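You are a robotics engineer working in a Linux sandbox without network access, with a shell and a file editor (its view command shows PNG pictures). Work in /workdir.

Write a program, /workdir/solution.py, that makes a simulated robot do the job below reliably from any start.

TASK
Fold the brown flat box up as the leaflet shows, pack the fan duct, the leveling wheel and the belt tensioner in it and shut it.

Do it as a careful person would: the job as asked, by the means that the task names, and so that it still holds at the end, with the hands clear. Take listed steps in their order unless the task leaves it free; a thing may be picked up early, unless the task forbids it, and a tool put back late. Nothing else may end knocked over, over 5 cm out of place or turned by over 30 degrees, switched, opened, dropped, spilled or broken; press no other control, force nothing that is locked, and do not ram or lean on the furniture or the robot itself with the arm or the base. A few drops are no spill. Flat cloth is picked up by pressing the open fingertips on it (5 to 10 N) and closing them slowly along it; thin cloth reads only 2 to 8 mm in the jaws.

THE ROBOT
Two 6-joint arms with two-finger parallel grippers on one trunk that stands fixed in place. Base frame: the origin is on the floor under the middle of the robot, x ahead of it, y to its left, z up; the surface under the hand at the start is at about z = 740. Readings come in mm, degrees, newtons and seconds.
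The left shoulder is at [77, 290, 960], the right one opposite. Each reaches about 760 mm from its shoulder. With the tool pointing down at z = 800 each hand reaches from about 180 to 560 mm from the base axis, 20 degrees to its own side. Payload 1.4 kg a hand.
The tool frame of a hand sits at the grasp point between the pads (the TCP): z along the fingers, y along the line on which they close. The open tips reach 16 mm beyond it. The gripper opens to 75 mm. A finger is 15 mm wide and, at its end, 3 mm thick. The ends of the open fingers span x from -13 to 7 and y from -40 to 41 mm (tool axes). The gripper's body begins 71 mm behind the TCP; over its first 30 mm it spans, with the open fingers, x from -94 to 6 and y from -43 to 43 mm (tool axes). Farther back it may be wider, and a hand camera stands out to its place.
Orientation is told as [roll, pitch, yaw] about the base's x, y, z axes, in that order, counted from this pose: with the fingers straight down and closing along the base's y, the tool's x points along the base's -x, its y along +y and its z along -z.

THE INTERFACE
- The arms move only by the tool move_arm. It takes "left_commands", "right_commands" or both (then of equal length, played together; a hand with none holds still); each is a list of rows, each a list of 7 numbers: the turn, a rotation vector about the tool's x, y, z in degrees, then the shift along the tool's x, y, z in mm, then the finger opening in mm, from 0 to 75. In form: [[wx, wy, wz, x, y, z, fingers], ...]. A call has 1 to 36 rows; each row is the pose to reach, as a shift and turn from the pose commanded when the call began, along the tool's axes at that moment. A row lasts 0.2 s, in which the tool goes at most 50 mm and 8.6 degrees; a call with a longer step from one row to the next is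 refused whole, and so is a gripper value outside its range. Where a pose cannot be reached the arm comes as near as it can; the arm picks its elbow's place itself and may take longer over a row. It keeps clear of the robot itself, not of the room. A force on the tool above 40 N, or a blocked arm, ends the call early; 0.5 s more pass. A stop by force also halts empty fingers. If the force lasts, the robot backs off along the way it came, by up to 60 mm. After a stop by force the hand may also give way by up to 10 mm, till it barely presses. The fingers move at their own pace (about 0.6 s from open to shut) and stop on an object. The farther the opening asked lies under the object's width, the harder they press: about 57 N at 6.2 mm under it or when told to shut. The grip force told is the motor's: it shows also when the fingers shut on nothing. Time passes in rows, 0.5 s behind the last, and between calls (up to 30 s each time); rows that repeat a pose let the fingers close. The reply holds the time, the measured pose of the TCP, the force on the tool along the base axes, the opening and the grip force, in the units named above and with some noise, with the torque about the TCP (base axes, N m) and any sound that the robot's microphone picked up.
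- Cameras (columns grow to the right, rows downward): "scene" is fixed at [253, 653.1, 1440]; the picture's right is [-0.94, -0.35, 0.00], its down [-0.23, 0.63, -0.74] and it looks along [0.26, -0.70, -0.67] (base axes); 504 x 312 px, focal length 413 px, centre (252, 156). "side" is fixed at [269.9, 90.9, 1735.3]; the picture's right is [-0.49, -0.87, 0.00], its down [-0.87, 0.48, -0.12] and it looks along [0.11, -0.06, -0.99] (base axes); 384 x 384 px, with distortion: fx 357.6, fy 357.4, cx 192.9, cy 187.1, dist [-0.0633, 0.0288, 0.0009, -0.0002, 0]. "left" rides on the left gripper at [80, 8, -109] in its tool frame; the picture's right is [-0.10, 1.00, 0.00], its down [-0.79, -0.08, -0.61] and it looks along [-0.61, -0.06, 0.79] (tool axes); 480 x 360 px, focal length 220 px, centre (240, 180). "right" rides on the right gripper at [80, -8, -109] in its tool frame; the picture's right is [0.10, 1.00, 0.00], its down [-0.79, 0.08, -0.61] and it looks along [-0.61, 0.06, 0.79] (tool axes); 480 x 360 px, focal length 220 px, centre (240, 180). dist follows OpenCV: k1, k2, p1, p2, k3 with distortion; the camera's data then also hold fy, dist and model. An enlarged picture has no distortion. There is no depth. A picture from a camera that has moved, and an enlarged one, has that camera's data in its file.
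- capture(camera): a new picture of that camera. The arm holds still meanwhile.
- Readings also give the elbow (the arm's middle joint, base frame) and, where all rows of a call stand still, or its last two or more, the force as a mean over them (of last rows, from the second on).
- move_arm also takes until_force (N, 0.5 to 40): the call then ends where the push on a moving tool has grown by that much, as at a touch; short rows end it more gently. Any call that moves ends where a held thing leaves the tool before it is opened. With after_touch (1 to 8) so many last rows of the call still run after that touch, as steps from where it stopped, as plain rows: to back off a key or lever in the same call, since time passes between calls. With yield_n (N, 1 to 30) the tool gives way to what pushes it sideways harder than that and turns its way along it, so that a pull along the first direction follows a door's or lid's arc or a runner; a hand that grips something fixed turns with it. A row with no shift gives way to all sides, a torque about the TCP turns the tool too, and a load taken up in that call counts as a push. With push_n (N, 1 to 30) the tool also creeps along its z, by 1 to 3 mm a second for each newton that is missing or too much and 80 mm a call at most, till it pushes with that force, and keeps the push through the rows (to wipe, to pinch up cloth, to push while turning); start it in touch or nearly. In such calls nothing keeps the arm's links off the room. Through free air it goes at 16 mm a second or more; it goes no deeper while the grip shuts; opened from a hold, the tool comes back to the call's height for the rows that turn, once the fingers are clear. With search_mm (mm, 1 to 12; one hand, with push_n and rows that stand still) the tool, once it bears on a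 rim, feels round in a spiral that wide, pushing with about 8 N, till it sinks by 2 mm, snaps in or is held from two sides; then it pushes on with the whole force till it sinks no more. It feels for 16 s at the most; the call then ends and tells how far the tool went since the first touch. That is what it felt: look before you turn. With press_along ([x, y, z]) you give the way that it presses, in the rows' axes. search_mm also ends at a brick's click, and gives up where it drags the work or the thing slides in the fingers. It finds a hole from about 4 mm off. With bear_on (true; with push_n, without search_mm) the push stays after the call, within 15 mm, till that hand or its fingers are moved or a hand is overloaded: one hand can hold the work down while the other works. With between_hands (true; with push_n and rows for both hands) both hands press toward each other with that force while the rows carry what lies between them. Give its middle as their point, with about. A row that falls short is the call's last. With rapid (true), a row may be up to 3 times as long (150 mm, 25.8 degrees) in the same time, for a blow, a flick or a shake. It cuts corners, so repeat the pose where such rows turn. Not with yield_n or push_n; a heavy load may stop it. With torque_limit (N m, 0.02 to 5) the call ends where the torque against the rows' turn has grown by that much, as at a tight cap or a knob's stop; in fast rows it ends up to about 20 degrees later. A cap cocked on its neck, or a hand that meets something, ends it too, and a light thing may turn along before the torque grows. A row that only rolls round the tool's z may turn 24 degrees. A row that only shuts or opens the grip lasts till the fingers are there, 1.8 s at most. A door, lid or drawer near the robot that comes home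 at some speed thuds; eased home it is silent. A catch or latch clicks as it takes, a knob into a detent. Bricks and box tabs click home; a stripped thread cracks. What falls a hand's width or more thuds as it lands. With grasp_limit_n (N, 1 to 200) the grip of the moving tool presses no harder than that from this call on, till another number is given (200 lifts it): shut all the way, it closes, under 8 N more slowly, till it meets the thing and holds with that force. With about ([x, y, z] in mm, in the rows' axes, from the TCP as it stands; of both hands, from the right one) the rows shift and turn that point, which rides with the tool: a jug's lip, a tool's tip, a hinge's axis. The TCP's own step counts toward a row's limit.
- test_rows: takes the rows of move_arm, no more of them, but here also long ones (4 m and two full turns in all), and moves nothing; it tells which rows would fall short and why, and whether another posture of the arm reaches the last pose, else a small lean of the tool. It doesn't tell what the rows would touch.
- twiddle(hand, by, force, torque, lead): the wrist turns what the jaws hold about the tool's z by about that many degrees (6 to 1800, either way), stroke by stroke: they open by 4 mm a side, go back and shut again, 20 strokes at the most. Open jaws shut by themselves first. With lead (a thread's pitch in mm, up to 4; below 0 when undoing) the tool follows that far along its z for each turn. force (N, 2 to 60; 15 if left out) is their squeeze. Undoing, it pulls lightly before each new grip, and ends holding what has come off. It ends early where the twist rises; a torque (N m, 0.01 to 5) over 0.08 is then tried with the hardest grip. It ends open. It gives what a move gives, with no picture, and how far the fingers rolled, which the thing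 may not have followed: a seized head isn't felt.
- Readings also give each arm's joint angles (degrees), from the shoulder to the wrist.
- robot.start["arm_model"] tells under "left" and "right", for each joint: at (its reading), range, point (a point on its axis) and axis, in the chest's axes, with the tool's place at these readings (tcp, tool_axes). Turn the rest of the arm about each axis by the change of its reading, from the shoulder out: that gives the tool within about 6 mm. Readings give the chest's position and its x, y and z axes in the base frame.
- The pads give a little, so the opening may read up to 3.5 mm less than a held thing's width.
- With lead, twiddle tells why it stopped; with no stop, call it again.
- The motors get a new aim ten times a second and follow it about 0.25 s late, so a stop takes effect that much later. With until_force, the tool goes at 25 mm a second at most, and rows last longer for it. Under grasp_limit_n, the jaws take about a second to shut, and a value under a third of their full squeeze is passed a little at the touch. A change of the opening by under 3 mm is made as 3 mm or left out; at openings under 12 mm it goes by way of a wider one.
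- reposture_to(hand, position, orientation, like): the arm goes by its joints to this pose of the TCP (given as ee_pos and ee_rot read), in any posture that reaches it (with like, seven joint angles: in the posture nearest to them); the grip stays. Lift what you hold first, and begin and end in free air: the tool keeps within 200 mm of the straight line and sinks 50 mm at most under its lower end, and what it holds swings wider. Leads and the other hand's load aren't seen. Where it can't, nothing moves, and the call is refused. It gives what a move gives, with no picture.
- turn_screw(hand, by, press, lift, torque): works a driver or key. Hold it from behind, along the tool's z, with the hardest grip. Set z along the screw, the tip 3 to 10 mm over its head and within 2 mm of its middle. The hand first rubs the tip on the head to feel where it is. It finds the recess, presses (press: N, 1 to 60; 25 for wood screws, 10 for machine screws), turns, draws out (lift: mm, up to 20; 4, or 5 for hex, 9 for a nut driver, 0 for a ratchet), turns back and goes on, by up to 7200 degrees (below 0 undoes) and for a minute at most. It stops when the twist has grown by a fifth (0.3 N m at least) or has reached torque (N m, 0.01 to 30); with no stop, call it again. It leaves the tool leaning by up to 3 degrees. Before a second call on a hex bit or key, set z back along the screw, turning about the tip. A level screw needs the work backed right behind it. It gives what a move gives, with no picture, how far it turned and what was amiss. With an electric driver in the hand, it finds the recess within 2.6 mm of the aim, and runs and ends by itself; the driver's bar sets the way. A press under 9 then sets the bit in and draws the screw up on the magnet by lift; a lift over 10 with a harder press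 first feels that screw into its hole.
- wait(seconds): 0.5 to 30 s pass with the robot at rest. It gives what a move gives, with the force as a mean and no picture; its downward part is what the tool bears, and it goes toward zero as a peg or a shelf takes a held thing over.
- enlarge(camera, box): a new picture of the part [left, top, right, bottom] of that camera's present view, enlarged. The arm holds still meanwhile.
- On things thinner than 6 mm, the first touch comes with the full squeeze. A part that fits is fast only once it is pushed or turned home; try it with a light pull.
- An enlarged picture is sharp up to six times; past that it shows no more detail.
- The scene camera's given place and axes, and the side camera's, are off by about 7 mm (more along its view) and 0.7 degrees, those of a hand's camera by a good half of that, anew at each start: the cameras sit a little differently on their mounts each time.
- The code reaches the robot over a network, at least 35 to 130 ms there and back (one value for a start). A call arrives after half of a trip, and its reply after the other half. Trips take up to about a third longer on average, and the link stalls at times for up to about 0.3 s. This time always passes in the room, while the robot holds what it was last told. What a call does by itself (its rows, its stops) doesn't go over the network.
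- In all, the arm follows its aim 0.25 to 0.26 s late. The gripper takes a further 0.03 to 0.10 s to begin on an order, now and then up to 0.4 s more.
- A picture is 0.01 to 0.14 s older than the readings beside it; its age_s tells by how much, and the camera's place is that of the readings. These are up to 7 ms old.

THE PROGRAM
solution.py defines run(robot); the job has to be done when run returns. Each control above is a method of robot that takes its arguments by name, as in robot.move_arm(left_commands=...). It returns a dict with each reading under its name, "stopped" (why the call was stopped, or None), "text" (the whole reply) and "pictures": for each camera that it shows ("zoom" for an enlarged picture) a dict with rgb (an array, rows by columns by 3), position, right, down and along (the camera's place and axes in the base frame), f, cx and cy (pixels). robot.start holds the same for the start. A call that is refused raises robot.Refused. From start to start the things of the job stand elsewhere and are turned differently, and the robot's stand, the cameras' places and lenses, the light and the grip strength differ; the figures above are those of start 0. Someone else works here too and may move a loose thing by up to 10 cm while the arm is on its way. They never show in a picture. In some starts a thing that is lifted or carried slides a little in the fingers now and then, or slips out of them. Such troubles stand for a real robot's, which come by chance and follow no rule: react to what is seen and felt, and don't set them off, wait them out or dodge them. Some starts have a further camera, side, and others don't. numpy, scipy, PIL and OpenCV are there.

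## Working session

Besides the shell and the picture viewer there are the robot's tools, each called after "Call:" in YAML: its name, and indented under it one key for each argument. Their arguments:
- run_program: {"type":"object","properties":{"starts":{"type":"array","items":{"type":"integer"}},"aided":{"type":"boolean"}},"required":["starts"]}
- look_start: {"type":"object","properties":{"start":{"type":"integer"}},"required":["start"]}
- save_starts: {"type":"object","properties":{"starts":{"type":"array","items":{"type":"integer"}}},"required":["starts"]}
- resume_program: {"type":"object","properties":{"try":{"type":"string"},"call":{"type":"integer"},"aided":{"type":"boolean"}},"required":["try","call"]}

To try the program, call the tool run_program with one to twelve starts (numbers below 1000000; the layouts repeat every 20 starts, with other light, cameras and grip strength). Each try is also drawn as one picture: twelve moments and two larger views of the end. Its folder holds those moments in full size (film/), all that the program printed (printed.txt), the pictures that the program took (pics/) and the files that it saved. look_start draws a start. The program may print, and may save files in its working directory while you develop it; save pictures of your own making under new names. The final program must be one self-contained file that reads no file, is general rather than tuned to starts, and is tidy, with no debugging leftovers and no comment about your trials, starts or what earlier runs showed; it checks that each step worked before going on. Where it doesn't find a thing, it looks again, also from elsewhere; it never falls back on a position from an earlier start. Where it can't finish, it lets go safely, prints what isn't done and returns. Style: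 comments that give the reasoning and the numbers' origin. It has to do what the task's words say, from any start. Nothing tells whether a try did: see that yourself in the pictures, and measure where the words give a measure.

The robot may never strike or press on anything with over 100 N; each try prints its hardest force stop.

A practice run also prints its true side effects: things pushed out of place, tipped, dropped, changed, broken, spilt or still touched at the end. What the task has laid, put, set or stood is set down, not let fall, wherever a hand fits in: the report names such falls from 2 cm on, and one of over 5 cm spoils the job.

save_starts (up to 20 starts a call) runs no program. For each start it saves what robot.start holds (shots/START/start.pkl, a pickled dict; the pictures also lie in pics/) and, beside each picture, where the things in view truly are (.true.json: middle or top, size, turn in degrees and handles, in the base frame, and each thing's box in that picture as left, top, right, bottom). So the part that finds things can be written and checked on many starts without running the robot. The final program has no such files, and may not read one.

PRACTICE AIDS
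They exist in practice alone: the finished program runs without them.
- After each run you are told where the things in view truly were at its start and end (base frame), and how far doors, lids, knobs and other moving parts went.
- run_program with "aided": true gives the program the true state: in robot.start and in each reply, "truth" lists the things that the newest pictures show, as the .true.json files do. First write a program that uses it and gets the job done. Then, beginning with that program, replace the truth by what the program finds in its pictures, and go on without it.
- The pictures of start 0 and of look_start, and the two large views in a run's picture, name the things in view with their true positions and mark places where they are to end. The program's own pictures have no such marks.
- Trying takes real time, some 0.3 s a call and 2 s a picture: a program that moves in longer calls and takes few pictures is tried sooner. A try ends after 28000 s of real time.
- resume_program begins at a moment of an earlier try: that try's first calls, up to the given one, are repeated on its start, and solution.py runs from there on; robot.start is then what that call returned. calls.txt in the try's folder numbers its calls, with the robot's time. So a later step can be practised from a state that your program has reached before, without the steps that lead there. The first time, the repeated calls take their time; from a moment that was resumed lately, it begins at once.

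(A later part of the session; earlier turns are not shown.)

```bash
cd /workdir; cat src/a_geo.py src/b_arm.py src/c_box.py
```

```text
import re
from collections import namedtuple
from contextlib import suppress
from functools import partial

import cv2
import numpy as np
from scipy.optimize import least_squares
from scipy.spatial import ConvexHull
from scipy.spatial.transform import Rotation

X, Y, Z = np.eye(3)
DOWN = np.diag([-1.0, 1.0, -1.0])       # the tool's axes with the fingers straight down
HANDS = ('left', 'right')
OTHER = {'left': 'right', 'right': 'left'}
SIDE = {'left': 1, 'right': -1}
TABLE = 740.0
TIP = 16.0                              # the fingertips lie this far beyond the TCP


class Snag(Exception):
    """A move was cut short or a thing was not where it should be: let go, look and try again."""


class Trouble(Exception):
    """A step did not work, and trying again did not help."""


# ---------------------------------------------------------------- geometry

def unit(v):
    v = np.asarray(v, float)
    return v / np.linalg.norm(v)


def cos_sin(deg):
    return np.cos(np.radians(deg)), np.sin(np.radians(deg))


def turn(vector):
    """Rotation matrix of a rotation vector in degrees."""
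    return cv2.Rodrigues(np.radians(np.asarray(vector, float)))[0]


def rot(axis, deg):
    return turn(unit(axis) * deg)


def turn_of(R):
    """Rotation vector, in degrees, of a rotation matrix."""
    return np.degrees(Rotation.from_matrix(R).as_rotvec())


def pose(p=(0, 0, 0), R=np.eye(3)):
    T = np.eye(4)
    T[:3, :3], T[:3, 3] = R, p
    return T


def inv(T):
    return pose(-T[:3, :3].T @ T[:3, 3], T[:3, :3].T)


def apply(T, p):
    return np.asarray(p, float) @ T[:3, :3].T + T[:3, 3]


def blend(A, B, s):
    return pose(A[:3, 3] + s * (B[:3, 3] - A[:3, 3]), A[:3, :3] @ turn(s * turn_of(A[:3, :3].T @ B[:3, :3])))


def frame(z, x):
    z = unit(z)
    x = unit(np.asarray(x, float) - z * np.dot(x, z))
    return np.column_stack([x, np.cross(z, x), z])


def on_table(x, y, yaw):
    return pose([x, y, TABLE], rot(Z, yaw))


def yaw_of(T):
    return np.degrees(np.arctan2(T[1, 0], T[0, 0]))


def leaning(toward, deg, yaw=0.0):
    """Tool axes: fingers down and turned by yaw, then the wrist tipped toward a level direction."""
    return rot(np.cross(Z, toward), deg) @ rot(Z, yaw) @ DOWN



def apart(A, B):
    """The mm and the degrees between two poses."""
    step = inv(A) @ B
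    return np.array([np.linalg.norm(step[:3, 3]), np.linalg.norm(turn_of(step[:3, :3]))])


def tip_at(tip, R):
    """The tool pose that has the fingertips at this point."""
    return pose(np.asarray(tip, float) - TIP * R[:, 2], R)


def backed(T, mm):
    return T @ pose([0, 0, -mm])


# ---------------------------------------------------------------- the arms

JOINTS = [0, 1, 3, 4, 5, 6]                         # the third joint never moves
STIFFNESS = np.array([75, 75, 75, 13, 12, 12.0])    # N m/rad: measured torque over lag of each joint


class Arm:
    """Kinematics of one arm, and the command that makes its soft joints give a wanted force."""

    def __init__(self, start, hand):
        model = start['arm_model'][hand]
        self.chest = pose(start['chest position'], np.array(start['chest axes']).T)
        self.zero = self.latest = np.array(model['at'])[JOINTS]
        self.range = np.array(model['range'])[JOINTS] + [2, -2]
        self.range[2, 0] = 24       # an elbow straighter than this is not followed
        self.points = np.array(model['point'])[JOINTS]
        self.axes = np.array([unit(model['axis'][j]) for j in JOINTS])
        self.tool = pose(model['tcp'], frame(model['tool_axes'][2], model['tool_axes'][0]))
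        self.shoulder = apply(self.chest, self.points[0])

    def forward(self, q):
        """Tool pose and Jacobian (mm and rad per rad) at the joint angles q."""
        T, points, axes = self.chest, [], []
        for point, axis, angle in zip(self.points, self.axes, q - self.zero):
            points.append(apply(T, point))
            axes.append(T[:3, :3] @ axis)
            R = turn(axis * angle)
            T = T @ pose(point - R @ point, R)
        T = T @ self.tool
        return T, np.vstack([np.cross(axes, T[:3, 3] - np.array(points)).T, np.array(axes).T])

    def solve(self, T, q, lever=200.0):
        """Joint angles for the pose T, starting from q, and by how many mm they miss it (a radian counts as lever)."""
        weight = np.array([1, 1, 1, lever, lever, lever])
        for _ in range(60):
            now, J = self.forward(q)
            error = np.r_[T[:3, 3] - now[:3, 3], np.radians(turn_of(T[:3, :3] @ now[:3, :3].T))] * weight
            J = J * weight[:, None]
            for _ in range(3):      # a joint that would go past its stop is left out, and the others make up for it
                step = np.degrees(np.linalg.solve(J.T @ J + 25 * np.eye(6), J.T @ error))
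                J[:, np.where(step < 0, q <= self.range[:, 0], q >= self.range[:, 1])] = 0
            if np.abs(step).max() < 0.01:
                break
            q = np.clip(q + step * min(1, 20 / np.abs(step).max()), self.range[:, 0], self.range[:, 1])
        return q, np.linalg.norm(error)

    def nearest(self, T, q):
        """Like solve; but out of reach the tool leans rather than misses its place."""
        q, miss = self.solve(T, q)
        return (self.solve(T, q, 40.0)[0] if miss > 0.3 else q), miss

    def posture(self, T):
        """Elbow-up joint angles for the pose T, or for the nearest pose that they allow."""
        found = [self.nearest(T, self.latest)]
        if found[0][1] > 0.3:
            wrist = apply(T, [-44, 0, -200]) - self.shoulder
            heading = -np.degrees(np.arctan2(wrist[1], wrist[0]))
            found += [self.nearest(T, np.array([heading, 20, 88, 70, 90, roll])) for roll in (70, -70)]
        self.latest = min(found, key=lambda one: round(one[1] / 3))[0]
        return self.latest

    def sway(self, q):
        """Shift (mm) and turn (degrees) of the tool for each of its errors.

        They are: a degree in each joint, a mm along each axis at the arm's foot, and a mm and a degree
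        along each axis at the tool.
        """
        J = self.forward(q)[1]
        return np.c_[np.r_[np.radians(J[:3]), J[3:]], np.eye(6, 3), np.eye(6)]

    def pushing(self, T, force):
        """The pose to command so that the tool rests at T while its tips push with this force."""
        q = self.posture(T)
        torque = self.forward(q)[1].T @ np.r_[force, np.cross(TIP * T[:3, 2], force)] / 1000
        return self.forward(q + np.degrees(torque / STIFFNESS))[0]


class Hands:
    """Moves both hands through absolute poses and keeps the last readings."""

    def __init__(self, robot):
        self.robot, self.last = robot, robot.start
        self.arm = {h: Arm(robot.start, h) for h in HANDS}
        self.command = {h: (self.read(h), self.gap(h)) for h in HANDS}
        self.clicks = 0

    def read(self, hand):
        roll, pitch, yaw = self.last[hand + '_ee_rot']
        return pose(self.last[hand + '_ee_pos'], rot(Z, yaw) @ rot(Y, pitch) @ rot(X, roll) @ DOWN)

    def joints(self, hand):
        return np.array(self.last[hand + '_joint angles'])[JOINTS]

    def gap(self, hand):
        return self.last[hand + '_finger_gap']

    def keep(self, reply):
        self.last = reply
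        self.clicks += str(reply.get('heard')).count('click')

    def wait(self, seconds):
        self.keep(self.robot.wait(seconds=seconds))

    def go(self, paths, mm=30.0, deg=7.0, rest=0, resumes=4, **options):
        """Play {hand: [(pose, opening), ...]} together in rows of at most mm and deg, then rest for some rows."""
        rows = self.in_steps(paths, mm, deg)
        rows = self.in_steps({h: self.within_reach(h, r) for h, r in rows.items()}, 49, 8.4)
        rows = {h: r + r[-1:] * rest for h, r in rows.items()}
        for first in range(0, max(map(len, rows.values())), 36):
            part = {h: r[first:first + 36] for h, r in rows.items()}
            commands = {h + '_commands': [self.row(h, *row) for row in r] for h, r in part.items()}
            self.keep(self.robot.move_arm(**commands, **options))
            self.command.update({h: r[-1] for h, r in part.items()})
            stopped = self.last['stopped'] or ''
            if not stopped and not any('out of reach' in key for key in self.last):
                continue
            # A stop makes the measured poses the commanded ones, for both hands.
            ahead = {h: [self.command[h]] for h in HANDS}
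            self.command.update({h: (self.read(h), self.command[h][1]) for h in (HANDS if stopped else paths)})
            if not resumes or 'left the tool' not in stopped:
                raise Snag(stopped or 'a pose is out of reach')
            # Card that slides off a finger gives this stop, too. The look after the step tells what came of it.
            row = first + int(re.search(r'row (\d+)', stopped).group(1)) - 1
            ahead.update({h: r[min(row, len(r) - 1):] for h, r in rows.items()})
            return self.go(ahead, mm, deg, 0, resumes - 1, **options)

    def in_steps(self, paths, mm, deg):
        """The paths cut into rows of at most mm and deg, equally many for each hand."""
        count = max(map(len, paths.values()))
        paths = {h: [self.command[h]] + p + p[-1:] * (count - len(p)) for h, p in paths.items()}
        rows = {h: [] for h in paths}
        for i in range(count):
            n = max(1, *(int(np.ceil(max(apart(p[i][0], p[i + 1][0]) / [mm, deg]))) for p in paths.values()))
            for h, p in paths.items():
                (A, a), (B, b) = p[i:i + 2]
                rows[h] += [(blend(A, B, k / n), a + (b - a) * k / n) for k in range(1, n + 1)]
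        return rows

    def within_reach(self, hand, rows):
        """The rows, each moved to the nearest pose that the joints allow, so that none falls short."""
        arm, q, out = self.arm[hand], self.joints(hand), []
        for T, gap in rows:
            q, miss = arm.nearest(T, q)
            out.append((arm.forward(q)[0] if miss > 0.3 else T, gap))
        return out

    def row(self, hand, T, gap):
        step = inv(self.command[hand][0]) @ T
        return [float(v) for v in (*turn_of(step[:3, :3]), *step[:3, 3], np.clip(gap, 0, 75))]

    def way_to(self, hand, goal, level):
        """A way up to this level, across and down to the goal. It is even in the joints, so the wrist unwinds."""
        def raised(T):
            return pose([*T[:2, 3], max(T[2, 3], level)], T[:3, :3])
        arm, (start, gap) = self.arm[hand], self.command[hand]
        if all(apart(start, goal[0]) < [45, 25]):
            return [goal]
        first, last = arm.solve(start, self.joints(hand))[0], arm.posture(goal[0])
        across = [(raised(arm.forward(first + s * (last - first))[0]), gap + s * (goal[1] - gap))
                  for s in np.linspace(0, 1, 7)[1:-1]]
        return [(raised(start), gap)] + across + [goal]


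# ---------------------------------------------------------------- the box
# Box frame: origin on the table under the middle of the bottom, x toward the lid, z up.
# The outlines (mm) were measured in close pictures of the flat blank.

CARD = 3.0
SCOOP = 7.0         # height of a fingertip that slips under a raised edge; any lower, it may jam on the table


def both_halves(half):
    return half + [(x, -y) for x, y in half[::-1]]


def blank():
    """name: (parent, point on the crease, direction from the crease to the free edge, outline)."""
    panels = {
        'bottom': (None, (0, 0), (1, 0), both_halves([(-66.5, 81.5), (66.5, 81.5)])),
        'front wall': ('bottom', (-66.5, 0), (-1, 0), both_halves([(-109.7, 83), (-66.5, 83)])),
        'wall top': ('front wall', (-109.7, 0), (-1, 0), both_halves([(-116.2, 79), (-109.7, 79)])),
        'inner wall': ('wall top', (-116.2, 0), (-1, 0), both_halves(
            [(-158, 28), (-160.5, 28), (-160.5, 61), (-158, 61), (-158, 77), (-116.2, 79)])),
        'back wall': ('bottom', (66.5, 0), (1, 0), both_halves([(66.5, 81.5), (110, 81.5)])),
        'lid': ('back wall', (110, 0), (1, 0), both_halves([(110, 77), (233, 77)])),
        'lid flap': ('lid', (233, 0), (1, 0), both_halves([(233, 71.5), (268, 60)])),
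    }
    for hand, s in zip(HANDS, (1, -1)):
        def mirrored(*points):
            return [(x, s * y) for x, y in points][::s]
        side = hand + ' side'
        panels[side] = ('bottom', (0, s * 81.5), (0, s), mirrored((-63, 81.5), (-63, 125), (63.3, 125), (63.3, 81.5)))
        panels[hand + ' front ear'] = (side, (-63, s * 104), (-1, 0), mirrored(
            (-119.5, 85), (-119.5, 113), (-101.5, 123), (-63, 123), (-63, 85)))
        panels[hand + ' back ear'] = (side, (63.3, s * 104), (1, 0), mirrored(
            (63.3, 85), (63.3, 123), (95, 123), (114, 112), (114, 85)))
        panels[hand + ' lid wing'] = ('lid', (171.5, s * 77), (0, s), mirrored(
            (117, 77), (124, 92), (138, 104), (156, 111.5), (213.5, 111.5), (226, 77)))
    return panels


PANELS = blank()
CREASES = [name for name in PANELS if name != 'bottom']


def crease_frame(name):
    """In the flat blank: origin on the crease, x toward the free edge, z out of the inner face."""
    _, point, out, _ = PANELS[name]
    return pose([*point, CARD / 2], frame(Z, [*out, 0]))


CREASE_FRAME = {name: crease_frame(name) for name in PANELS}


def folded(angles):
    """For each panel, the motion from its place in the flat blank to its place at these angles."""
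    motion = {'bottom': np.eye(4)}
    for name in CREASES:
        C = CREASE_FRAME[name]
        motion[name] = motion[PANELS[name][0]] @ C @ pose(R=turn(-Y * angles.get(name, 0.0))) @ inv(C)
    return motion


def panel_frame(name, angles):
    """The crease frame of a panel, carried along to where the panel stands at these angles."""
    return folded(angles)[name] @ CREASE_FRAME[name]




def bending(crease, angles, panel, r, off, moment):
    """A point r along a panel and off behind it, and the force there that gives the crease this moment (N mm)."""
    point = apply(panel_frame(panel, angles), [r, 0, -off])
    C = panel_frame(crease, angles)
    axis, radius = -C[:3, 1], point - C[:3, 3]
    radius -= axis * (radius @ axis)
    return point, moment * np.cross(axis, radius) / (radius @ radius)


def bearing(crease, angles, panel, edge, r, R, moment):
    """Tip, axes and force of a finger that bends a crease from behind a panel, with its tip r along the panel.

    A finger that stands steeper than the panel bears on the panel's edge instead of with its tip.
    """
    P = panel_frame(panel, angles)
    out, _, inward = -R[:, 2] @ P[:3, :3]
    slope = np.clip(inward / max(out, 0.1) + 0.17, 0, 1)        # 0.17 is the finger's own taper
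    force = bending(crease, angles, panel, np.interp(slope, [0, 0.2], [r, edge]), 0, moment)[1]
    force -= P[:3, 0] * np.linalg.norm(force) * slope * 0.6
    tip = apply(P, [r, 0, -4 - (edge - r) * slope])
    tip[2] = max(tip[2], SCOOP)
    return tip, R, force
```

```bash
cd /workdir; cat src/d_eyes.py src/e_parts.py
```

```text
# ---------------------------------------------------------------- seeing the box

SLOTS = [[(-63.5, y), (-58.5, y), (-58.5, y + 35), (-63.5, y + 35)] for y in (27, -62)]
BROWN = 0.45            # log(red/blue) of the card, over that of the table, under any light


def solid(points):
    """The planes (outward normal, offset) of the convex body round these points."""
    return np.unique(ConvexHull(points).equations.round(6), axis=0)


def block(x, y, z):
    return [(a, b, c) for a in x for b in y for c in z]


def hand_solids(gap, margin):
    """Fingers, body, camera and wrist in the tool frame, grown by a margin."""
    fingers = [block((-5, 7), (s * gap / 2, s * (gap / 2 + 3)), (TIP,))
               + block((-50, 7), (s * gap / 2, s * (gap / 2 + 9)), (-14,))
               + block((-95, 7), (s * gap / 2, s * (gap / 2 + 28)), (-58, -72)) for s in (1, -1)]
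    rest = [block((-95, 7), (-52, 52), (-66, -135)), block((0, 100), (-30, 30), (-89, -135)),
            block((-86, -2), (-42, 42), (-135, -290))]
    return [solid(part) - [0, 0, 0, margin] for part in fingers + rest]


def moved(planes, T):
    return planes @ inv(T)


def cast(eye, rays, solids):
    """For each ray and solid, how far along the ray it is met (inf where it is missed)."""
    planes = np.vstack(solids)
    firsts = np.cumsum([0] + [len(s) for s in solids[:-1]])
    slope = rays @ planes[:, :3].T + 1e-9
    t = -(planes[:, :3] @ eye + planes[:, 3]) / slope
    enter = np.maximum.reduceat(np.where(slope < 0, t, 0), firsts, axis=1)
    leave = np.minimum.reduceat(np.where(slope > 0, t, np.inf), firsts, axis=1)
    return np.where(enter < leave, enter, np.inf)


def rim_points():
    """Rows of (panel, x, y, outward x, outward y) every 5 mm along all outlines of the blank."""
    rows = []
    outlines = [(k, PANELS[name][3], 1) for k, name in enumerate(PANELS)] + [(0, slot, -1) for slot in SLOTS]
    for k, outline, outward in outlines:
        corners = np.array(outline, float)
        outward *= np.sign(cv2.contourArea(np.float32(corners), True))
        for a, b in zip(corners, np.roll(corners, -1, 0)):
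            n = int(round(np.linalg.norm(b - a) / 5 - 0.2))
            along = unit(b - a)
            rows += [(k, *(a + (b - a) * (i + 0.5) / n), outward * along[1], -outward * along[0]) for i in range(n)]
    return np.array(rows)


RIM = rim_points()
RIM_PANEL = RIM[:, 0].astype(int)
SOLIDS = [solid([(x, y, z) for x, y in PANELS[name][3] for z in (0, CARD)]) for name in PANELS]


def hangs_on(name, crease):
    return name is not None and (name == crease or hangs_on(PANELS[name][0], crease))


HANGS = np.array([[hangs_on(name, crease) for crease in CREASES] for name in PANELS])


def camera_pose(data):
    return pose(data['position'], frame(data['along'], data['right']))


def table_colour(data):
    """The table's log colour. It fills most of a first picture, and no large thing there is richer in blue."""
    pixels = np.log(cv2.blur(data['rgb'], (5, 5)).reshape(-1, 3) + 6.0)
    return np.median(pixels[pixels[:, 2] > np.percentile(pixels[:, 2], 70)], axis=0)


class Picture:
    """A hand camera's picture in log colours over the table's, and how the hands stood when it was taken."""

    def __init__(self, data, hand, hands, mount, white):
        self.hand, self.rgb = hand, data['rgb']
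        self.f, self.centre = data['f'], np.array([data['cx'], data['cy']]) - 0.5
        self.readings = {h: (camera_pose(data) @ inv(mount) if h == hand else hands.read(h),
                             hands.arm[h].sway(hands.joints(h))) for h in HANDS}
        self.level = np.log(cv2.GaussianBlur(np.float32(self.rgb), (0, 0), 0.6) + 6) - np.float32(white)
        self.light = self.level[..., 1]
        self.brown = self.level[..., 0] - self.level[..., 2]
        self.solids = {h: hand_solids(hands.gap(h), 3 if h == hand else 12) for h in HANDS}
        del self.solids[hand][3:]       # a camera sees neither itself nor its wrist

    def project(self, camera, points):
        p = apply(inv(camera), points)
        return self.centre + self.f * p[..., :2] / np.maximum(p[..., 2:], 1), p[..., 2]

    def rays(self, camera, pixels):
        """Directions through the pixels, of unit length along the camera's axis."""
        return np.c_[(pixels - self.centre) / self.f, np.ones(len(pixels))] @ camera[:3, :3].T

    def ground(self, camera, pixels, height):
        """The points at this height over the table that the pixels show."""
        rays = self.rays(camera, pixels)
        return camera[:3, 3] + rays * (TABLE + height - camera[2, 3]) / np.minimum(rays[:, 2:], -0.01)

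    def holds(self, pixels, margin):
        return ((pixels > margin) & (pixels < np.array(self.light.shape[::-1]) - 1 - margin)).all(-1)


def steps_along(image, pixels, normals, reach):
    """By how much the image falls, from 2 pixels before to 2 pixels after, at each half pixel of each normal."""
    way = np.arange(-reach, reach + 0.25, 0.5)[None, :, None] * normals[:, None]
    profiles = sum(cv2.remap(image, np.float32((pixels + aside * normals[:, ::-1] * [1, -1])[:, None] + way), None,
                             cv2.INTER_LINEAR, borderMode=cv2.BORDER_REPLICATE) for aside in (-2, 0, 2))
    kernel = np.float32([[1, 1, 1, 1, 0, -1, -1, -1, -1]]) / 12
    return cv2.filter2D(profiles, -1, kernel, borderType=cv2.BORDER_REPLICATE)


def edge_offsets(picture, pixels, normals, outline, reach):
    """How far along each normal the nearest fitting edge lies (inf: none within reach).

    The card's outline is a fall in brown; an edge in front of more card is only a change of light.
    """
    if not len(pixels):
        return np.zeros(0)
    brown = steps_along(picture.brown, pixels, normals, reach + 3) / (0.4 * BROWN)
    light = np.abs(steps_along(picture.light, pixels, normals, reach + 3)) / 0.15
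    strength = np.where(outline[:, None], brown, light)
    before, here, after = strength[:, 5:-7], strength[:, 6:-6], strength[:, 7:-5]
    places = np.arange(-reach, reach + 0.25, 0.5) + (after - before) / np.maximum(2 * here - before - after, 1e-6) / 4
    places[(here < 1) | (here < before) | (here <= after)] = np.inf
    return places[np.arange(len(places)), np.abs(places).argmin(1)]


def renewed(belief, indices, values, doubts):
    """A belief (state, covariance) in which these entries start afresh."""
    state, spread = belief[0].copy(), belief[1].copy()
    state[indices] = values
    spread[indices] = spread[:, indices] = 0
    spread[indices, indices] = np.square(doubts)
    return state, spread


Fit = namedtuple('Fit', 'score found share surprise belief flaws')


class Eyes:
    """A Kalman filter on the card's edges in the hand cameras' pictures.

    Its state is the box's place (x, y, yaw), the angle of each crease, and for each hand the errors by which
    it truly lies off its readings (see Arm.sway). So a look also tells how to put a finger where it is meant.
    """
    BOX = np.arange(3)
    ANGLE = {name: 3 + k for k, name in enumerate(CREASES)}
    ERROR = {h: 3 + len(CREASES) + 15 * i + np.arange(15) for i, h in enumerate(HANDS)}

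    def __init__(self, robot, hands):
        self.robot, self.hands = robot, hands
        self.state = np.zeros(self.ERROR['right'][-1] + 1)
        self.spread = np.diag(np.r_[[0.3] * (3 + len(CREASES)), [1, 1, 1.5, 4, 3, 3, 10, 8, 5, *[0.5] * 6] * 2] ** 2)
        self.locked, self.pictures = set(), []
        first = robot.start['pictures']
        self.white = {h: table_colour(first[h]) for h in HANDS}
        self.given_mount = {h: inv(hands.read(h)) @ camera_pose(first[h]) for h in HANDS}
        self.mount = dict(self.given_mount)
        for h in HANDS:
            # Where the hands start, their errors all but cancel at the TCP (to some 4 mm).
            own, shift = np.ix_(self.ERROR[h], self.ERROR[h]), hands.arm[h].sway(hands.joints(h))[:3]
            self.spread[own] = np.linalg.inv(np.linalg.inv(self.spread[own]) + shift.T @ shift / 4 ** 2)

    def box(self):
        return on_table(*self.state[self.BOX])

    def angles(self):
        return {name: self.state[k] for name, k in self.ANGLE.items()}

    def expect(self, indices, values, doubts):
        self.state, self.spread = renewed((self.state, self.spread), indices, values, doubts)

    def lock(self, angles):
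        """These creases keep these angles from now on."""
        self.expect([self.ANGLE[name] for name in angles], list(angles.values()), 1)
        self.locked = set(angles)

    def true(self, hand, reading, state):
        T, sway = reading
        error = sway @ state[self.ERROR[hand]]
        return pose(T[:3, 3] + error[:3], turn(error[3:]) @ T[:3, :3])

    def tool(self, hand):
        """Where the tool truly is."""
        return self.true(hand, (self.hands.read(hand), self.hands.arm[hand].sway(self.hands.joints(hand))), self.state)

    def reading_for(self, hand, T):
        """What the arm must read for the tool to be truly at T."""
        arm, reading = self.hands.arm[hand], T
        for _ in range(2):
            error = arm.sway(arm.posture(reading)) @ self.state[self.ERROR[hand]]
            reading = pose(T[:3, 3] - error[:3], turn(-error[3:]) @ T[:3, :3])
        return reading

    def camera(self, picture, state):
        return self.true(picture.hand, picture.readings[picture.hand], state) @ self.mount[picture.hand]

    def hands_in(self, picture, state):
        return [moved(s, self.true(h, picture.readings[h], state)) for h in HANDS for s in picture.solids[h]]

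    def snap(self, *hands):
        self.pictures = [Picture(self.robot.capture(camera=h)['pictures'][h], h, self.hands, self.given_mount[h],
                                 self.white[h]) for h in hands]
        return self.pictures

    def calibrate(self, hand):
        """Shift the camera on its mount so that the wide open fingertips lie where it shows them.

        This needs a bright background; tells whether it had one.
        """
        picture, mount = self.snap(hand)[0], self.given_mount[hand]
        tips, seen = np.array([[6, s * 39.4, 15.5] for s in (1, -1)]), []
        for left, top in np.int32(picture.project(mount, tips)[0]) - 25:
            window = cv2.resize(picture.rgb[top:top + 50, left:left + 50, 1], None, fx=4, fy=4,
                                interpolation=cv2.INTER_CUBIC)
            dark = window < np.mean(np.percentile(window, (3, 60)))
            labels = cv2.connectedComponents(np.uint8(dark))[1]
            rows, columns = np.nonzero(labels == np.argmax(np.bincount(labels[-1], dark[-1])))
            seen.append([left + (columns[rows < rows.min() + 8].mean() + 0.5) / 4 - 0.5, top + rows.min() / 4 - 0.5])

        def misfit(shift):
            return np.r_[(picture.project(pose(shift) @ mount, tips)[0] - seen).ravel(), shift / 8]
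        found = least_squares(misfit, np.zeros(3))
        if found.cost < 5:
            self.mount[hand] = pose(found.x) @ mount
        return found.cost < 5

    def edges(self, picture, state):
        """The card's edges that the picture should show.

        Gives their pixels and normals, whether they are outline, and how each entry of the state shifts them.
        """
        box, camera = on_table(*state[self.BOX]), self.camera(picture, state)
        motions = np.array([box @ M for M in folded({name: state[k] for name, k in self.ANGLE.items()}).values()])
        M = motions[RIM_PANEL]
        middle = (M[:, :3, :2] @ RIM[:, 1:3, None])[..., 0] + M[:, :3, 3] + M[:, :3, 2] * CARD / 2
        pixels, depth = picture.project(camera, middle)
        keep = picture.holds(pixels, 5) & (depth > 30)
        rim, panel, M, middle = RIM[keep], RIM_PANEL[keep], M[keep], middle[keep]
        outward = (M[:, :3, :2] @ rim[:, 3:, None])[..., 0]
        # The plane through the eye and the edge; its normal points off the card.
        across = np.cross(middle - camera[:3, 3], np.cross(M[:, :3, 2], outward))
        across *= np.sign(np.sum(across * outward, 1, keepdims=True) + 1e-9)
        across /= np.linalg.norm(across @ camera[:3, :2], axis=1, keepdims=True)
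        normals = across @ camera[:3, :2]
        # Of the card's two faces, the one that stands out farther makes the edge.
        points = middle + M[:, :3, 2] * CARD / 2 * np.sign(np.sum(across * M[:, :3, 2], 1, keepdims=True))
        pixels, depth = picture.project(camera, points)
        card = [moved(s, T) for s, T in zip(SOLIDS, motions)]
        met = cast(camera[:3, 3], picture.rays(camera, pixels + 2.5 * normals), card + self.hands_in(picture, state))
        met[np.arange(len(panel)), panel] = np.inf
        behind = met[:, :len(card)].min(1) - depth
        keep = np.isinf(met[:, len(card):]).all(1) & (behind > 10)
        panel, points, across = panel[keep], points[keep], across[keep] * picture.f / depth[keep, None]

        def twist(T):
            return np.radians(np.cross(points - T[:3, 3], across))
        slopes = np.zeros((len(points), len(state)))
        slopes[:, self.BOX] = np.c_[across[:, :2], twist(box)[:, 2]]
        for k, name in enumerate(CREASES):
            C = motions[k + 1] @ CREASE_FRAME[name]
            slopes[:, self.ANGLE[name]] = HANGS[panel, k] * (twist(C) @ -C[:3, 1])
        reading = picture.readings[picture.hand]
        slopes[:, self.ERROR[picture.hand]] = -np.c_[across, twist(self.true(picture.hand, reading, state))] @ reading[1]
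        return pixels[keep], normals[keep], np.isinf(behind[keep]), slopes

    def fit(self, pictures, belief):
        """Gauss-Newton steps from a belief, with a narrowing search (pixels) for the edges."""
        state, prior = belief[0], np.linalg.inv(belief[1])
        for reach in (30, 24, 18, 12, 8, 6, 4, 3, 3):
            weight, pull, hits, kinds = prior.copy(), prior @ (belief[0] - state), [], []
            for picture in pictures:
                pixels, normals, outline, slopes = self.edges(picture, state)
                off = np.minimum(edge_offsets(picture, pixels, normals, outline, reach), 999)
                # Inner edges are easily mistaken for one another, so they count little and only at the end.
                w = np.where(outline, 1, 0.25 * (reach <= 4)) / (1 + (2.5 * off / reach) ** 2) ** 2 / (3 + reach ** 2 / 10)
                weight += (slopes.T * w) @ slopes
                pull += slopes.T @ (w * off)
                hits, kinds = np.r_[hits, np.abs(off) < 2], np.r_[kinds, outline]
            state = state + np.linalg.solve(weight, pull)
        surprise = (state - belief[0]) @ prior @ (state - belief[0])
        score = np.sum(np.where(kinds, 2 * hits - 1, 0.75 * hits - 0.25)) - surprise / 4
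        flaws = np.sum(np.where(hits, -0.3, np.where(kinds, 1, 0.4))) + surprise / 2
        return Fit(score, hits @ kinds, hits @ kinds / max(kinds.sum(), 1), surprise, (state, np.linalg.inv(weight)), flaws)

    def best_fit(self, pictures, belief, cases):
        """The fit of the case with the fewest flaws. The first case is the likeliest, so it has a start of five."""
        fits = [self.fit(pictures, renewed(belief, [self.ANGLE[name] for name in case], list(case.values()), 8))
                for case in cases]
        return min(fits, key=lambda fit: fit.flaws - 5 * (fit is fits[0]))

    def search(self, pictures, angles, mm, deg):
        """The places within mm and deg of the last where most card falls on brown and least on the table."""
        motions = np.array(list(folded(angles).values()))[RIM_PANEL[::6]]
        spots = (motions[:, :3, :2] @ (RIM[::6, 1:3] - 8 * RIM[::6, 3:])[..., None])[..., 0] + motions[:, :3, 3]
        steps = np.arange(-mm, mm + 1, 12)
        grid = np.array([(*(self.state[:2] + [a, b]), TABLE) for a in steps for b in steps])
        yaws = self.state[2] + np.arange(-deg, deg, 6)
        votes = np.zeros((len(yaws), len(grid)))
        for picture in pictures:
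            card = (picture.brown > BROWN / 2) & (picture.light > -1.2)
            ballot = np.pad(np.where(card, 1, np.where(picture.light > -0.5, -3, 0)), 1)
            camera = self.camera(picture, self.state)
            for k, yaw in enumerate(yaws):
                pixels = picture.project(camera, grid[:, None] + spots @ rot(Z, yaw).T)[0] + 1.5
                column, row = np.clip(pixels, 0, np.array(ballot.shape[::-1]) - 1).astype(int).transpose(2, 0, 1)
                votes[k] += ballot[row, column].sum(1)
        places = []
        for _ in range(4):
            k, i = np.unravel_index(votes.argmax(), votes.shape)
            places.append([*grid[i, :2], yaws[k]])
            alike = np.abs((yaws - yaws[k] + 180) % 360 - 180) < deg / 4, np.linalg.norm(grid - grid[i], axis=1) < mm / 3
            votes[np.ix_(*alike)] = -np.inf
        return places

    def look(self, hands, cases=({},), slack=1.0, stray=(132, 48)):
        """Take pictures and bring the state up to date; tells whether they show the box.

        cases are the angles that the creases just worked on may have, the likeliest first. slack is how far
        (mm) the box may have slid under the hands, and stray how far (mm, degrees) it is sought if it is gone.
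        """
        pictures = self.snap(*hands)
        drift = np.zeros(len(self.state))
        drift[self.BOX] = slack, slack, slack / 2.5
        for name, k in self.ANGLE.items():
            drift[k] = 0 if name in self.locked else 0.2 + 0.015 * abs(self.state[k])     # folded card creeps
        for h in hands:
            # The errors at the tool come of play and load, and half of them are new at each pose.
            passing = self.ERROR[h][9:]
            self.state[passing] /= 2
            self.spread[passing] /= 2
            self.spread[:, passing] /= 2
            drift[passing] = np.repeat([2.2, 0.45], 3) * (1 + np.linalg.norm(self.hands.last[h + '_force']) / 15)
        self.spread += np.diag(drift ** 2)
        belief = self.state, self.spread
        best = self.best_fit(pictures, belief, cases)
        if best.share < 0.75 or best.found < 25 or best.surprise > 40:
            places = [self.state[self.BOX]] + self.search(pictures, {**self.angles(), **cases[0]}, *stray)
            others = [self.best_fit(pictures, renewed(belief, self.BOX, place, [15, 15, 6]), cases) for place in places]
            other = max(others, key=lambda fit: fit.score)
            best = other if other.score > best.score + 5 else best
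        if best.share < 0.6 or best.found < 25:
            return False
        self.state, self.spread = best.belief
        return True


# ---------------------------------------------------------------- seeing the parts
# A part is told by its colour (red and blue are log colours over green), and placed by its shape: the corners,
# in mm, of the convex body round it, measured in close pictures. It is gripped at `grip`, which is in that frame,
# and is set down in the box at `berth`: clear of the walls by 10 mm and more, where the lid's wings and flap go.

Part = namedtuple('Part', 'colour shape grip berth')
PARTS = {
    'fan duct': Part(lambda red, blue: (red < -0.35) & (blue < 0.3),
                     block((-21.5, 3.3), (-23.3, 23.3), (0, 19)) + block((21.5,), (-13, 13), (0, 19)),
                     (-8, 0), (24, 35, 0)),
    'leveling wheel': Part(lambda red, blue: red > 0.55,
                           [(*(22.5 * np.array(cos_sin(a))), z) for a in range(0, 360, 15) for z in (0, 18)],
                           (0, 0), (22, -33, -30)),
    'belt tensioner': Part(lambda red, blue: (red + blue < -0.3) & (red > -0.14) & (blue < -0.43),
                           block((-12, 12), (-27, 27), (0, 18)),
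                           (0, 0), (-24, 0, 0)),
}
COMPASS = np.array([cos_sin(a) for a in range(0, 360, 15)])


def within_work(points):
    """Whether points lie on the part of the table that the arms work on."""
    return (points[..., 0] > 180) & (points[..., 0] < 720) & (np.abs(points[..., 1]) < 420)


def part_in(eyes, picture, name):
    """The pose of a part's underside, and whether all of it is in view; None if the picture does not show it."""
    part, camera = PARTS[name], eyes.camera(picture, eyes.state)
    mask = part.colour(picture.level[..., 0] - picture.light, picture.level[..., 2] - picture.light)
    mask = cv2.medianBlur(np.uint8(mask & (picture.light > -2.2)), 3)
    count, labels = cv2.connectedComponents(cv2.dilate(mask, np.ones((7, 7))))
    blobs = []
    for k in range(1, count):
        pixels = np.argwhere((labels == k) & (mask > 0))[:, ::-1]
        middle = picture.ground(camera, pixels.mean(0, keepdims=True), 15)[0]
        area = len(pixels) * (picture.project(camera, middle)[1] / picture.f) ** 2
        if within_work(middle) and 200 < area < 4000:       # mm2; the parts show 700 to 2300
            blobs.append((area, pixels, middle))
    if not blobs:
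        return None
    _, pixels, middle = max(blobs, key=lambda blob: blob[0])
    # The shape is fitted to how far the blob reaches each way, but for the ways in which it may be cut off.
    reach = pixels @ COMPASS.T
    beyond = pixels[reach.argmax(0)] + 3 * COMPASS
    hidden = np.isfinite(cast(camera[:3, 3], picture.rays(camera, beyond), eyes.hands_in(picture, eyes.state))).any(1)
    free = picture.holds(beyond, 1) & ~hidden

    def placed(v):
        return pose(v[:3], rot(Z, v[3]))

    def misfit(v):
        shown = picture.project(camera, apply(placed(v), part.shape))[0] @ COMPASS.T
        return np.r_[(shown.max(0) - reach.max(0))[free], (v[:3] - [*middle[:2], TABLE + 3]) / [20, 20, 2]]
    fits = [least_squares(misfit, [*middle[:2], TABLE + 3, yaw], loss='soft_l1') for yaw in range(0, 360, 60)]
    return placed(min(fits, key=lambda fit: fit.cost).x), free.mean() > 0.85


def tray_in(eyes, picture, near):
    """Points (x, y) all over the dark tray round this place, as far as the picture shows it."""
    camera = eyes.camera(picture, eyes.state)
    rows, columns = np.mgrid[2:picture.light.shape[0]:4, 2:picture.light.shape[1]:4]
    pixels = np.c_[columns.ravel(), rows.ravel()]
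    points = picture.ground(camera, pixels, 5)[:, :2]
    off = np.linalg.norm(points - near, axis=1)
    dark = (picture.light[rows, columns] < -0.48) & (picture.brown[rows, columns] < BROWN / 2)
    dark = dark.ravel() & (off < 200)
    dark &= np.isinf(cast(camera[:3, 3], picture.rays(camera, pixels), eyes.hands_in(picture, eyes.state))).all(1)
    dark = cv2.morphologyEx(np.uint8(dark).reshape(rows.shape), cv2.MORPH_OPEN, np.ones((3, 3)))
    labels = cv2.connectedComponents(dark)[1].ravel()
    return points[np.isin(labels, labels[(off < 70) & (labels > 0)])]
```

```bash
cd /workdir; cat src/f_worker.py
```

```text
# ---------------------------------------------------------------- working on the box

PARKS = {'left': pose([290, 420, 975], DOWN), 'right': pose([330, -170, 950], DOWN)}
NO_FORCE = (0, 0, 0)

# The room on the table (box frame) that the card and the fingers round it need while the box is flat, while its
# front is folded, and after that. The tray must stay outside it.
FLAT_ROOM = both_halves([(-162, 82), (-120, 127), (-20, 150), (40, 150), (215, 115), (270, 62)])
FRONT_ROOM = both_halves([(-174, 25), (-162, 82), (275, 115)])
BOX_ROOM = both_halves([(-85, 95), (110, 95)])


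class Worker:
    """Puts fingers where they are meant to be on the box, moves the box about, looks, and tries again."""

    def __init__(self, robot):
        self.hands = Hands(robot)
        self.eyes = Eyes(robot, self.hands)
        self.go, self.wait, self.angles = self.hands.go, self.hands.wait, self.eyes.angles
        self.cases = [{}]       # the angles that the step under way may leave behind
        self.held = None        # the left tool's pose on the box while it holds it by a wall
        self.tray = self.first_tray = np.zeros((0, 2))
        self.places = {}        # where each part was last seen

    # ---- hands

    def at(self, hand, T, gap, force=NO_FORCE, box=None):
        """The row that truly brings the tool to the pose T of the box frame, where it pushes with this force."""
        box = self.eyes.box() if box is None else box
        return self.hands.arm[hand].pushing(self.eyes.reading_for(hand, box @ T), box[:3, :3] @ force), gap

    def aim(self, hand, tip, R, force=NO_FORCE, gap=0.0, finger=0):
        """Like at, for a fingertip: that on the tool's +y side (finger=1), the other (-1) or their middle (0)."""
        return self.at(hand, tip_at(tip - R[:, 1] * finger * gap / 2, R), gap, force)

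    def tip(self, hand, finger=0):
        return apply(inv(self.eyes.box()) @ self.eyes.tool(hand), [0, finger * self.hands.gap(hand) / 2, TIP])

    def steer(self, hand, legs, gain, trim=NO_FORCE, **options):
        """Play legs of aims (tip, R, force, gap, finger); each makes up for a share of the last one's miss."""
        for leg in legs:
            self.go({hand: [self.aim(hand, np.add(tip, trim), *more) for tip, *more in leg]}, **options)
            trim = trim + gain * (leg[-1][0] - self.tip(hand, *leg[-1][4:]))
            trim *= 25 / max(np.linalg.norm(trim), 25)
        return trim

    def holder(self, hand, spot, toward, lean, yaw):
        """Rows for a hand that holds the card down with its shut fingers: by height, press and sideways push."""
        def row(z, press=0.0, push=NO_FORCE):
            return self.aim(hand, [*spot, z], leaning(toward, lean, yaw), push - press * Z)
        return row

    @staticmethod
    def landing(row, press, z=CARD):
        """The way down to the height z, by row(z, press). The last of it is slow: 50 mm/s strikes with 40 N.

        The press grows only in touch, for in the air it would throw the soft arm off.
        """
        return [row(z + up) for up in (20, 15, 11, 7, 3.5, 0)] + [
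            row(z, n) for n in (1.5, 3, 4.5, 6, 9, 13, 18) if n < press] + [row(z, press)]

    def travel(self, **goals):
        """Take hands to rows through the air, with their tips 45 mm over the highest card."""
        motions = folded(self.angles())
        top = max(apply(motions[name], [(x, y, 0) for x, y in PANELS[name][3]])[:, 2].max() for name in PANELS)
        level = TABLE + max(top, 30) + 45 + TIP
        self.go({h: self.hands.way_to(h, goal, level) for h, goal in goals.items()}, mm=45, deg=8)

    def park(self, hand):
        if any(apart(self.hands.command[hand][0], PARKS[hand]) > 10):
            self.travel(**{hand: (PARKS[hand], 75)})

    def let_go(self):
        """Open the fingers a little and draw them back along themselves."""
        self.held = None
        for hand in HANDS:
            T, gap = self.hands.read(hand), min(self.hands.gap(hand) + 20, 75)
            with suppress(Snag):
                self.go({hand: [(T, gap), (T, gap), (backed(T, 55), gap)]}, grasp_limit_n=200)

    # ---- eyes

    def look(self, hands=HANDS, slack=1.0):
        if not self.eyes.look(hands, self.cases, slack):
            raise Snag('the box is not where it was')
        self.cases = [{}]

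    def approach(self, **aims):
        """Bring hands to the rows that their functions give, and look from there till they are truly there."""
        before = self.eyes.box()
        for _ in range(3):
            goals = {h: aim() for h, aim in aims.items()}
            self.travel(**goals)
            self.look(list(aims))
            if any(apart(before, self.eyes.box()) > [30, 12]):
                raise Snag('the box has moved')
            if all(all(apart(goals[h][0], aim()[0]) < [9, 5]) for h, aim in aims.items()):
                break

    def find_box(self, stray=(168, 60)):
        """Look for the box from above where it last was, and then from elsewhere."""
        self.park('right')
        x, y = np.clip(self.eyes.box()[:2, 3], [320, 130], [420, 330])
        for dx, dy in ((-40, 0), (-40, 140), (50, -30), (-70, 60)):
            self.travel(left=(pose([x + dx, y + dy, 980], DOWN), 75))
            if self.eyes.look(HANDS, self.cases, 10, stray):
                self.cases = [{}]
                return
        raise Trouble('the box is nowhere to be seen')

    def find_part(self, name):
        """Look for a part in the last pictures, and then from several places along the table."""
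        for spot in (None, (330, -170), (400, -60), (300, 20), (380, -300)):
            if spot:
                self.park('left')
                self.travel(right=(pose([*spot, 950], DOWN), 75))
                self.eyes.snap('right')
            for picture in self.eyes.pictures[::-1]:
                found = part_in(self.eyes, picture, name)
                if found:
                    self.places[name] = found[0]
                    return
        raise Trouble(f'the {name} is nowhere to be seen')

    def survey(self):
        """Calibrate the cameras by the fingertips, and find the blank, the parts and their tray."""
        for hand in HANDS:
            for x, y in ((290, 250), (270, 330), (350, 400), (0, 0)):
                if self.eyes.calibrate(hand) or not x:
                    break
                self.travel(**{hand: (pose([x, SIDE[hand] * y, 950], DOWN), 75)})
        self.eyes.expect(Eyes.BOX, [360, 130, 0], 1)        # the middle of the search, which spans the arms' reach
        self.find_box(stray=(252, 180))
        for name in PARTS:
            self.find_part(name)
        near = np.mean([T[:2, 3] for T in self.places.values()], axis=0)
        self.tray = self.first_tray = np.vstack([near, *(tray_in(self.eyes, p, near) for p in self.eyes.pictures)])

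    # ---- moving the box

    def crowded(self, box, room, margin):
        planes = ConvexHull(room).equations
        tray = (self.tray - box[:2, 3]) @ box[:2, :2]
        return ((tray @ planes[:, :2].T + planes[:, 2]).max(1) < margin).any()

    def cleared(self, place, room):
        """This place (x, y, yaw) for the box, moved to the left till the tray is 9 mm outside the room."""
        place = np.array(place, float)
        while self.crowded(on_table(*place), room, 9):
            place[1] += 3
        return place

    def way(self, places, room):
        """The box's places from where it is through these, in quarters, each clear of the tray."""
        way = [self.eyes.state[Eyes.BOX]]
        for place in places:
            way += [self.cleared(step, room) for step in np.linspace(way[-1], place, 5)[1:]]
        return way

    def slide(self, places, room):
        """Slide the box through these places with the left hand, which grips it."""
        way = self.way(places, room)
        try:
            self.go({'left': [self.at('left', self.held, 0, box=on_table(*step)) for step in way[1:]]}, mm=25, deg=6, rest=1)
        finally:
            box = self.eyes.tool('left') @ inv(self.held)
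            self.eyes.expect(Eyes.BOX, [*box[:2, 3], way[-1][2] + yaw_of(inv(on_table(*way[-1])) @ box)], [10, 10, 4])

    def drag(self, place, room, press=13):
        """Move the flat blank with a hand pressing on each side; one hand alone slips when it tries to turn it."""
        spots = {h: [SIDE[h] * np.clip(self.eyes.state[2], -40, 40), SIDE[h] * (96 if self.angles()[h + ' side'] < 45 else 45), 0]
                 for h in HANDS}        # on a turned blank they shift so that neither hand comes near the stand

        def row(h, z, press=0.0, ahead=np.zeros(3), box=None):
            """The card rubs on the table with 0.45 of the press, and the fingertip then trails its reading by 8 mm."""
            tip = apply(self.eyes.box() if box is None else box, spots[h] + z * Z) + 8 * ahead
            return self.at(h, tip_at(tip, leaning(SIDE[h] * Y, 25)), 0, press * (0.45 * ahead - Z), np.eye(4))

        def pulling(h, before, box):
            ahead = apply(box, spots[h]) - apply(before, spots[h])
            return row(h, CARD, press, ahead / max(np.linalg.norm(ahead), 3), box)
        self.approach(**{h: partial(row, h, 70) for h in HANDS})
        self.go({h: self.landing(partial(row, h), press) for h in HANDS})
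        way = self.way([place], room)
        boxes = [on_table(*step) for step in way]
        self.go({h: [pulling(h, *pair) for pair in zip(boxes, boxes[1:])] for h in HANDS}, mm=15, rest=1)
        self.eyes.expect(Eyes.BOX, way[-1], [10, 10, 5])
        self.go({h: [row(h, CARD, press), row(h, 8), row(h, 70)] for h in HANDS})
        self.look()

    def take(self, grip):
        """Grip a wall of the box with the left hand."""
        self.approach(left=lambda: self.at('left', backed(grip, 55), 40))
        self.go({'left': [self.at('left', grip, 40), self.at('left', grip, 0)]}, mm=25, rest=2)
        self.held = grip

    def release(self, slack=3.0):
        grip, self.held = self.held, None
        self.go({'left': [(self.hands.command['left'][0], 30)] * 2 + [self.at('left', backed(grip, 65), 30)]}, mm=25)
        self.look(['left'], slack)

    def carry(self, place, room):
        """Move the box by a side wall, and keep hold of it.

        The wrist turns far enough for the left wall up to a yaw of about 100 degrees, and for the right one
        from 60 on. A box that turns its lid to the robot goes round by a wide way, so the lid clears the stand.
        """
        yaw = self.eyes.state[2]
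        if self.held is None and max(yaw, place[2]) < 100:
            wall = panel_frame('left side', self.angles())
            self.take(tip_at(apply(wall, [24, 0, 0]), leaning(Y, 90 - self.angles()['left side'])))
        elif self.held is None:
            self.take(tip_at([-20, -81.5, 20], leaning(Y, 0, 180)))
        round_about = [np.array(via) for via in ((450, 230, 150), (450, 250, 200))
                       if min(yaw, place[2]) + 10 < via[2] < max(yaw, place[2]) - 10]
        self.slide(round_about[::1 if place[2] > yaw else -1] + [place], room)

    def clear_away(self):
        """Park the right hand, and see from there where the tray is now."""
        self.park('right')
        self.tray = np.vstack([self.first_tray, tray_in(self.eyes, self.eyes.snap('right')[0], self.first_tray[0])])

    def move_box(self, place, room):
        """See to it that the box lies free at about this place, where both hands reach what comes next."""
        for _ in range(4):
            off = apart(self.eyes.box(), on_table(*self.cleared(place, room)))
            if self.held is None and all(off < [22, 7]) and not self.crowded(self.eyes.box(), room, 0):
                return
            self.clear_away()
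            if min(self.angles()[h + ' side'] for h in HANDS) < 55:
                self.drag(self.cleared(place, room), room)
            else:
                self.carry(self.cleared(place, room), room)
                self.release()
        raise Snag('the box does not get to its place')

    def achieve(self, what, done, step, *where):
        """Do a step, with the box where it needs it, till the pictures show that it has worked."""
        lost = False
        for _ in range(5):
            try:
                if lost:
                    self.let_go()
                    self.find_box()
                    lost = False
                if not done():
                    if where:
                        self.move_box(*where)
                    step()
                if done():
                    return
                print(f'{what}: not yet')
            except Snag as snag:
                print(f'{what}: {snag}')
                lost = True
        raise Trouble(f'could not {what}')
```

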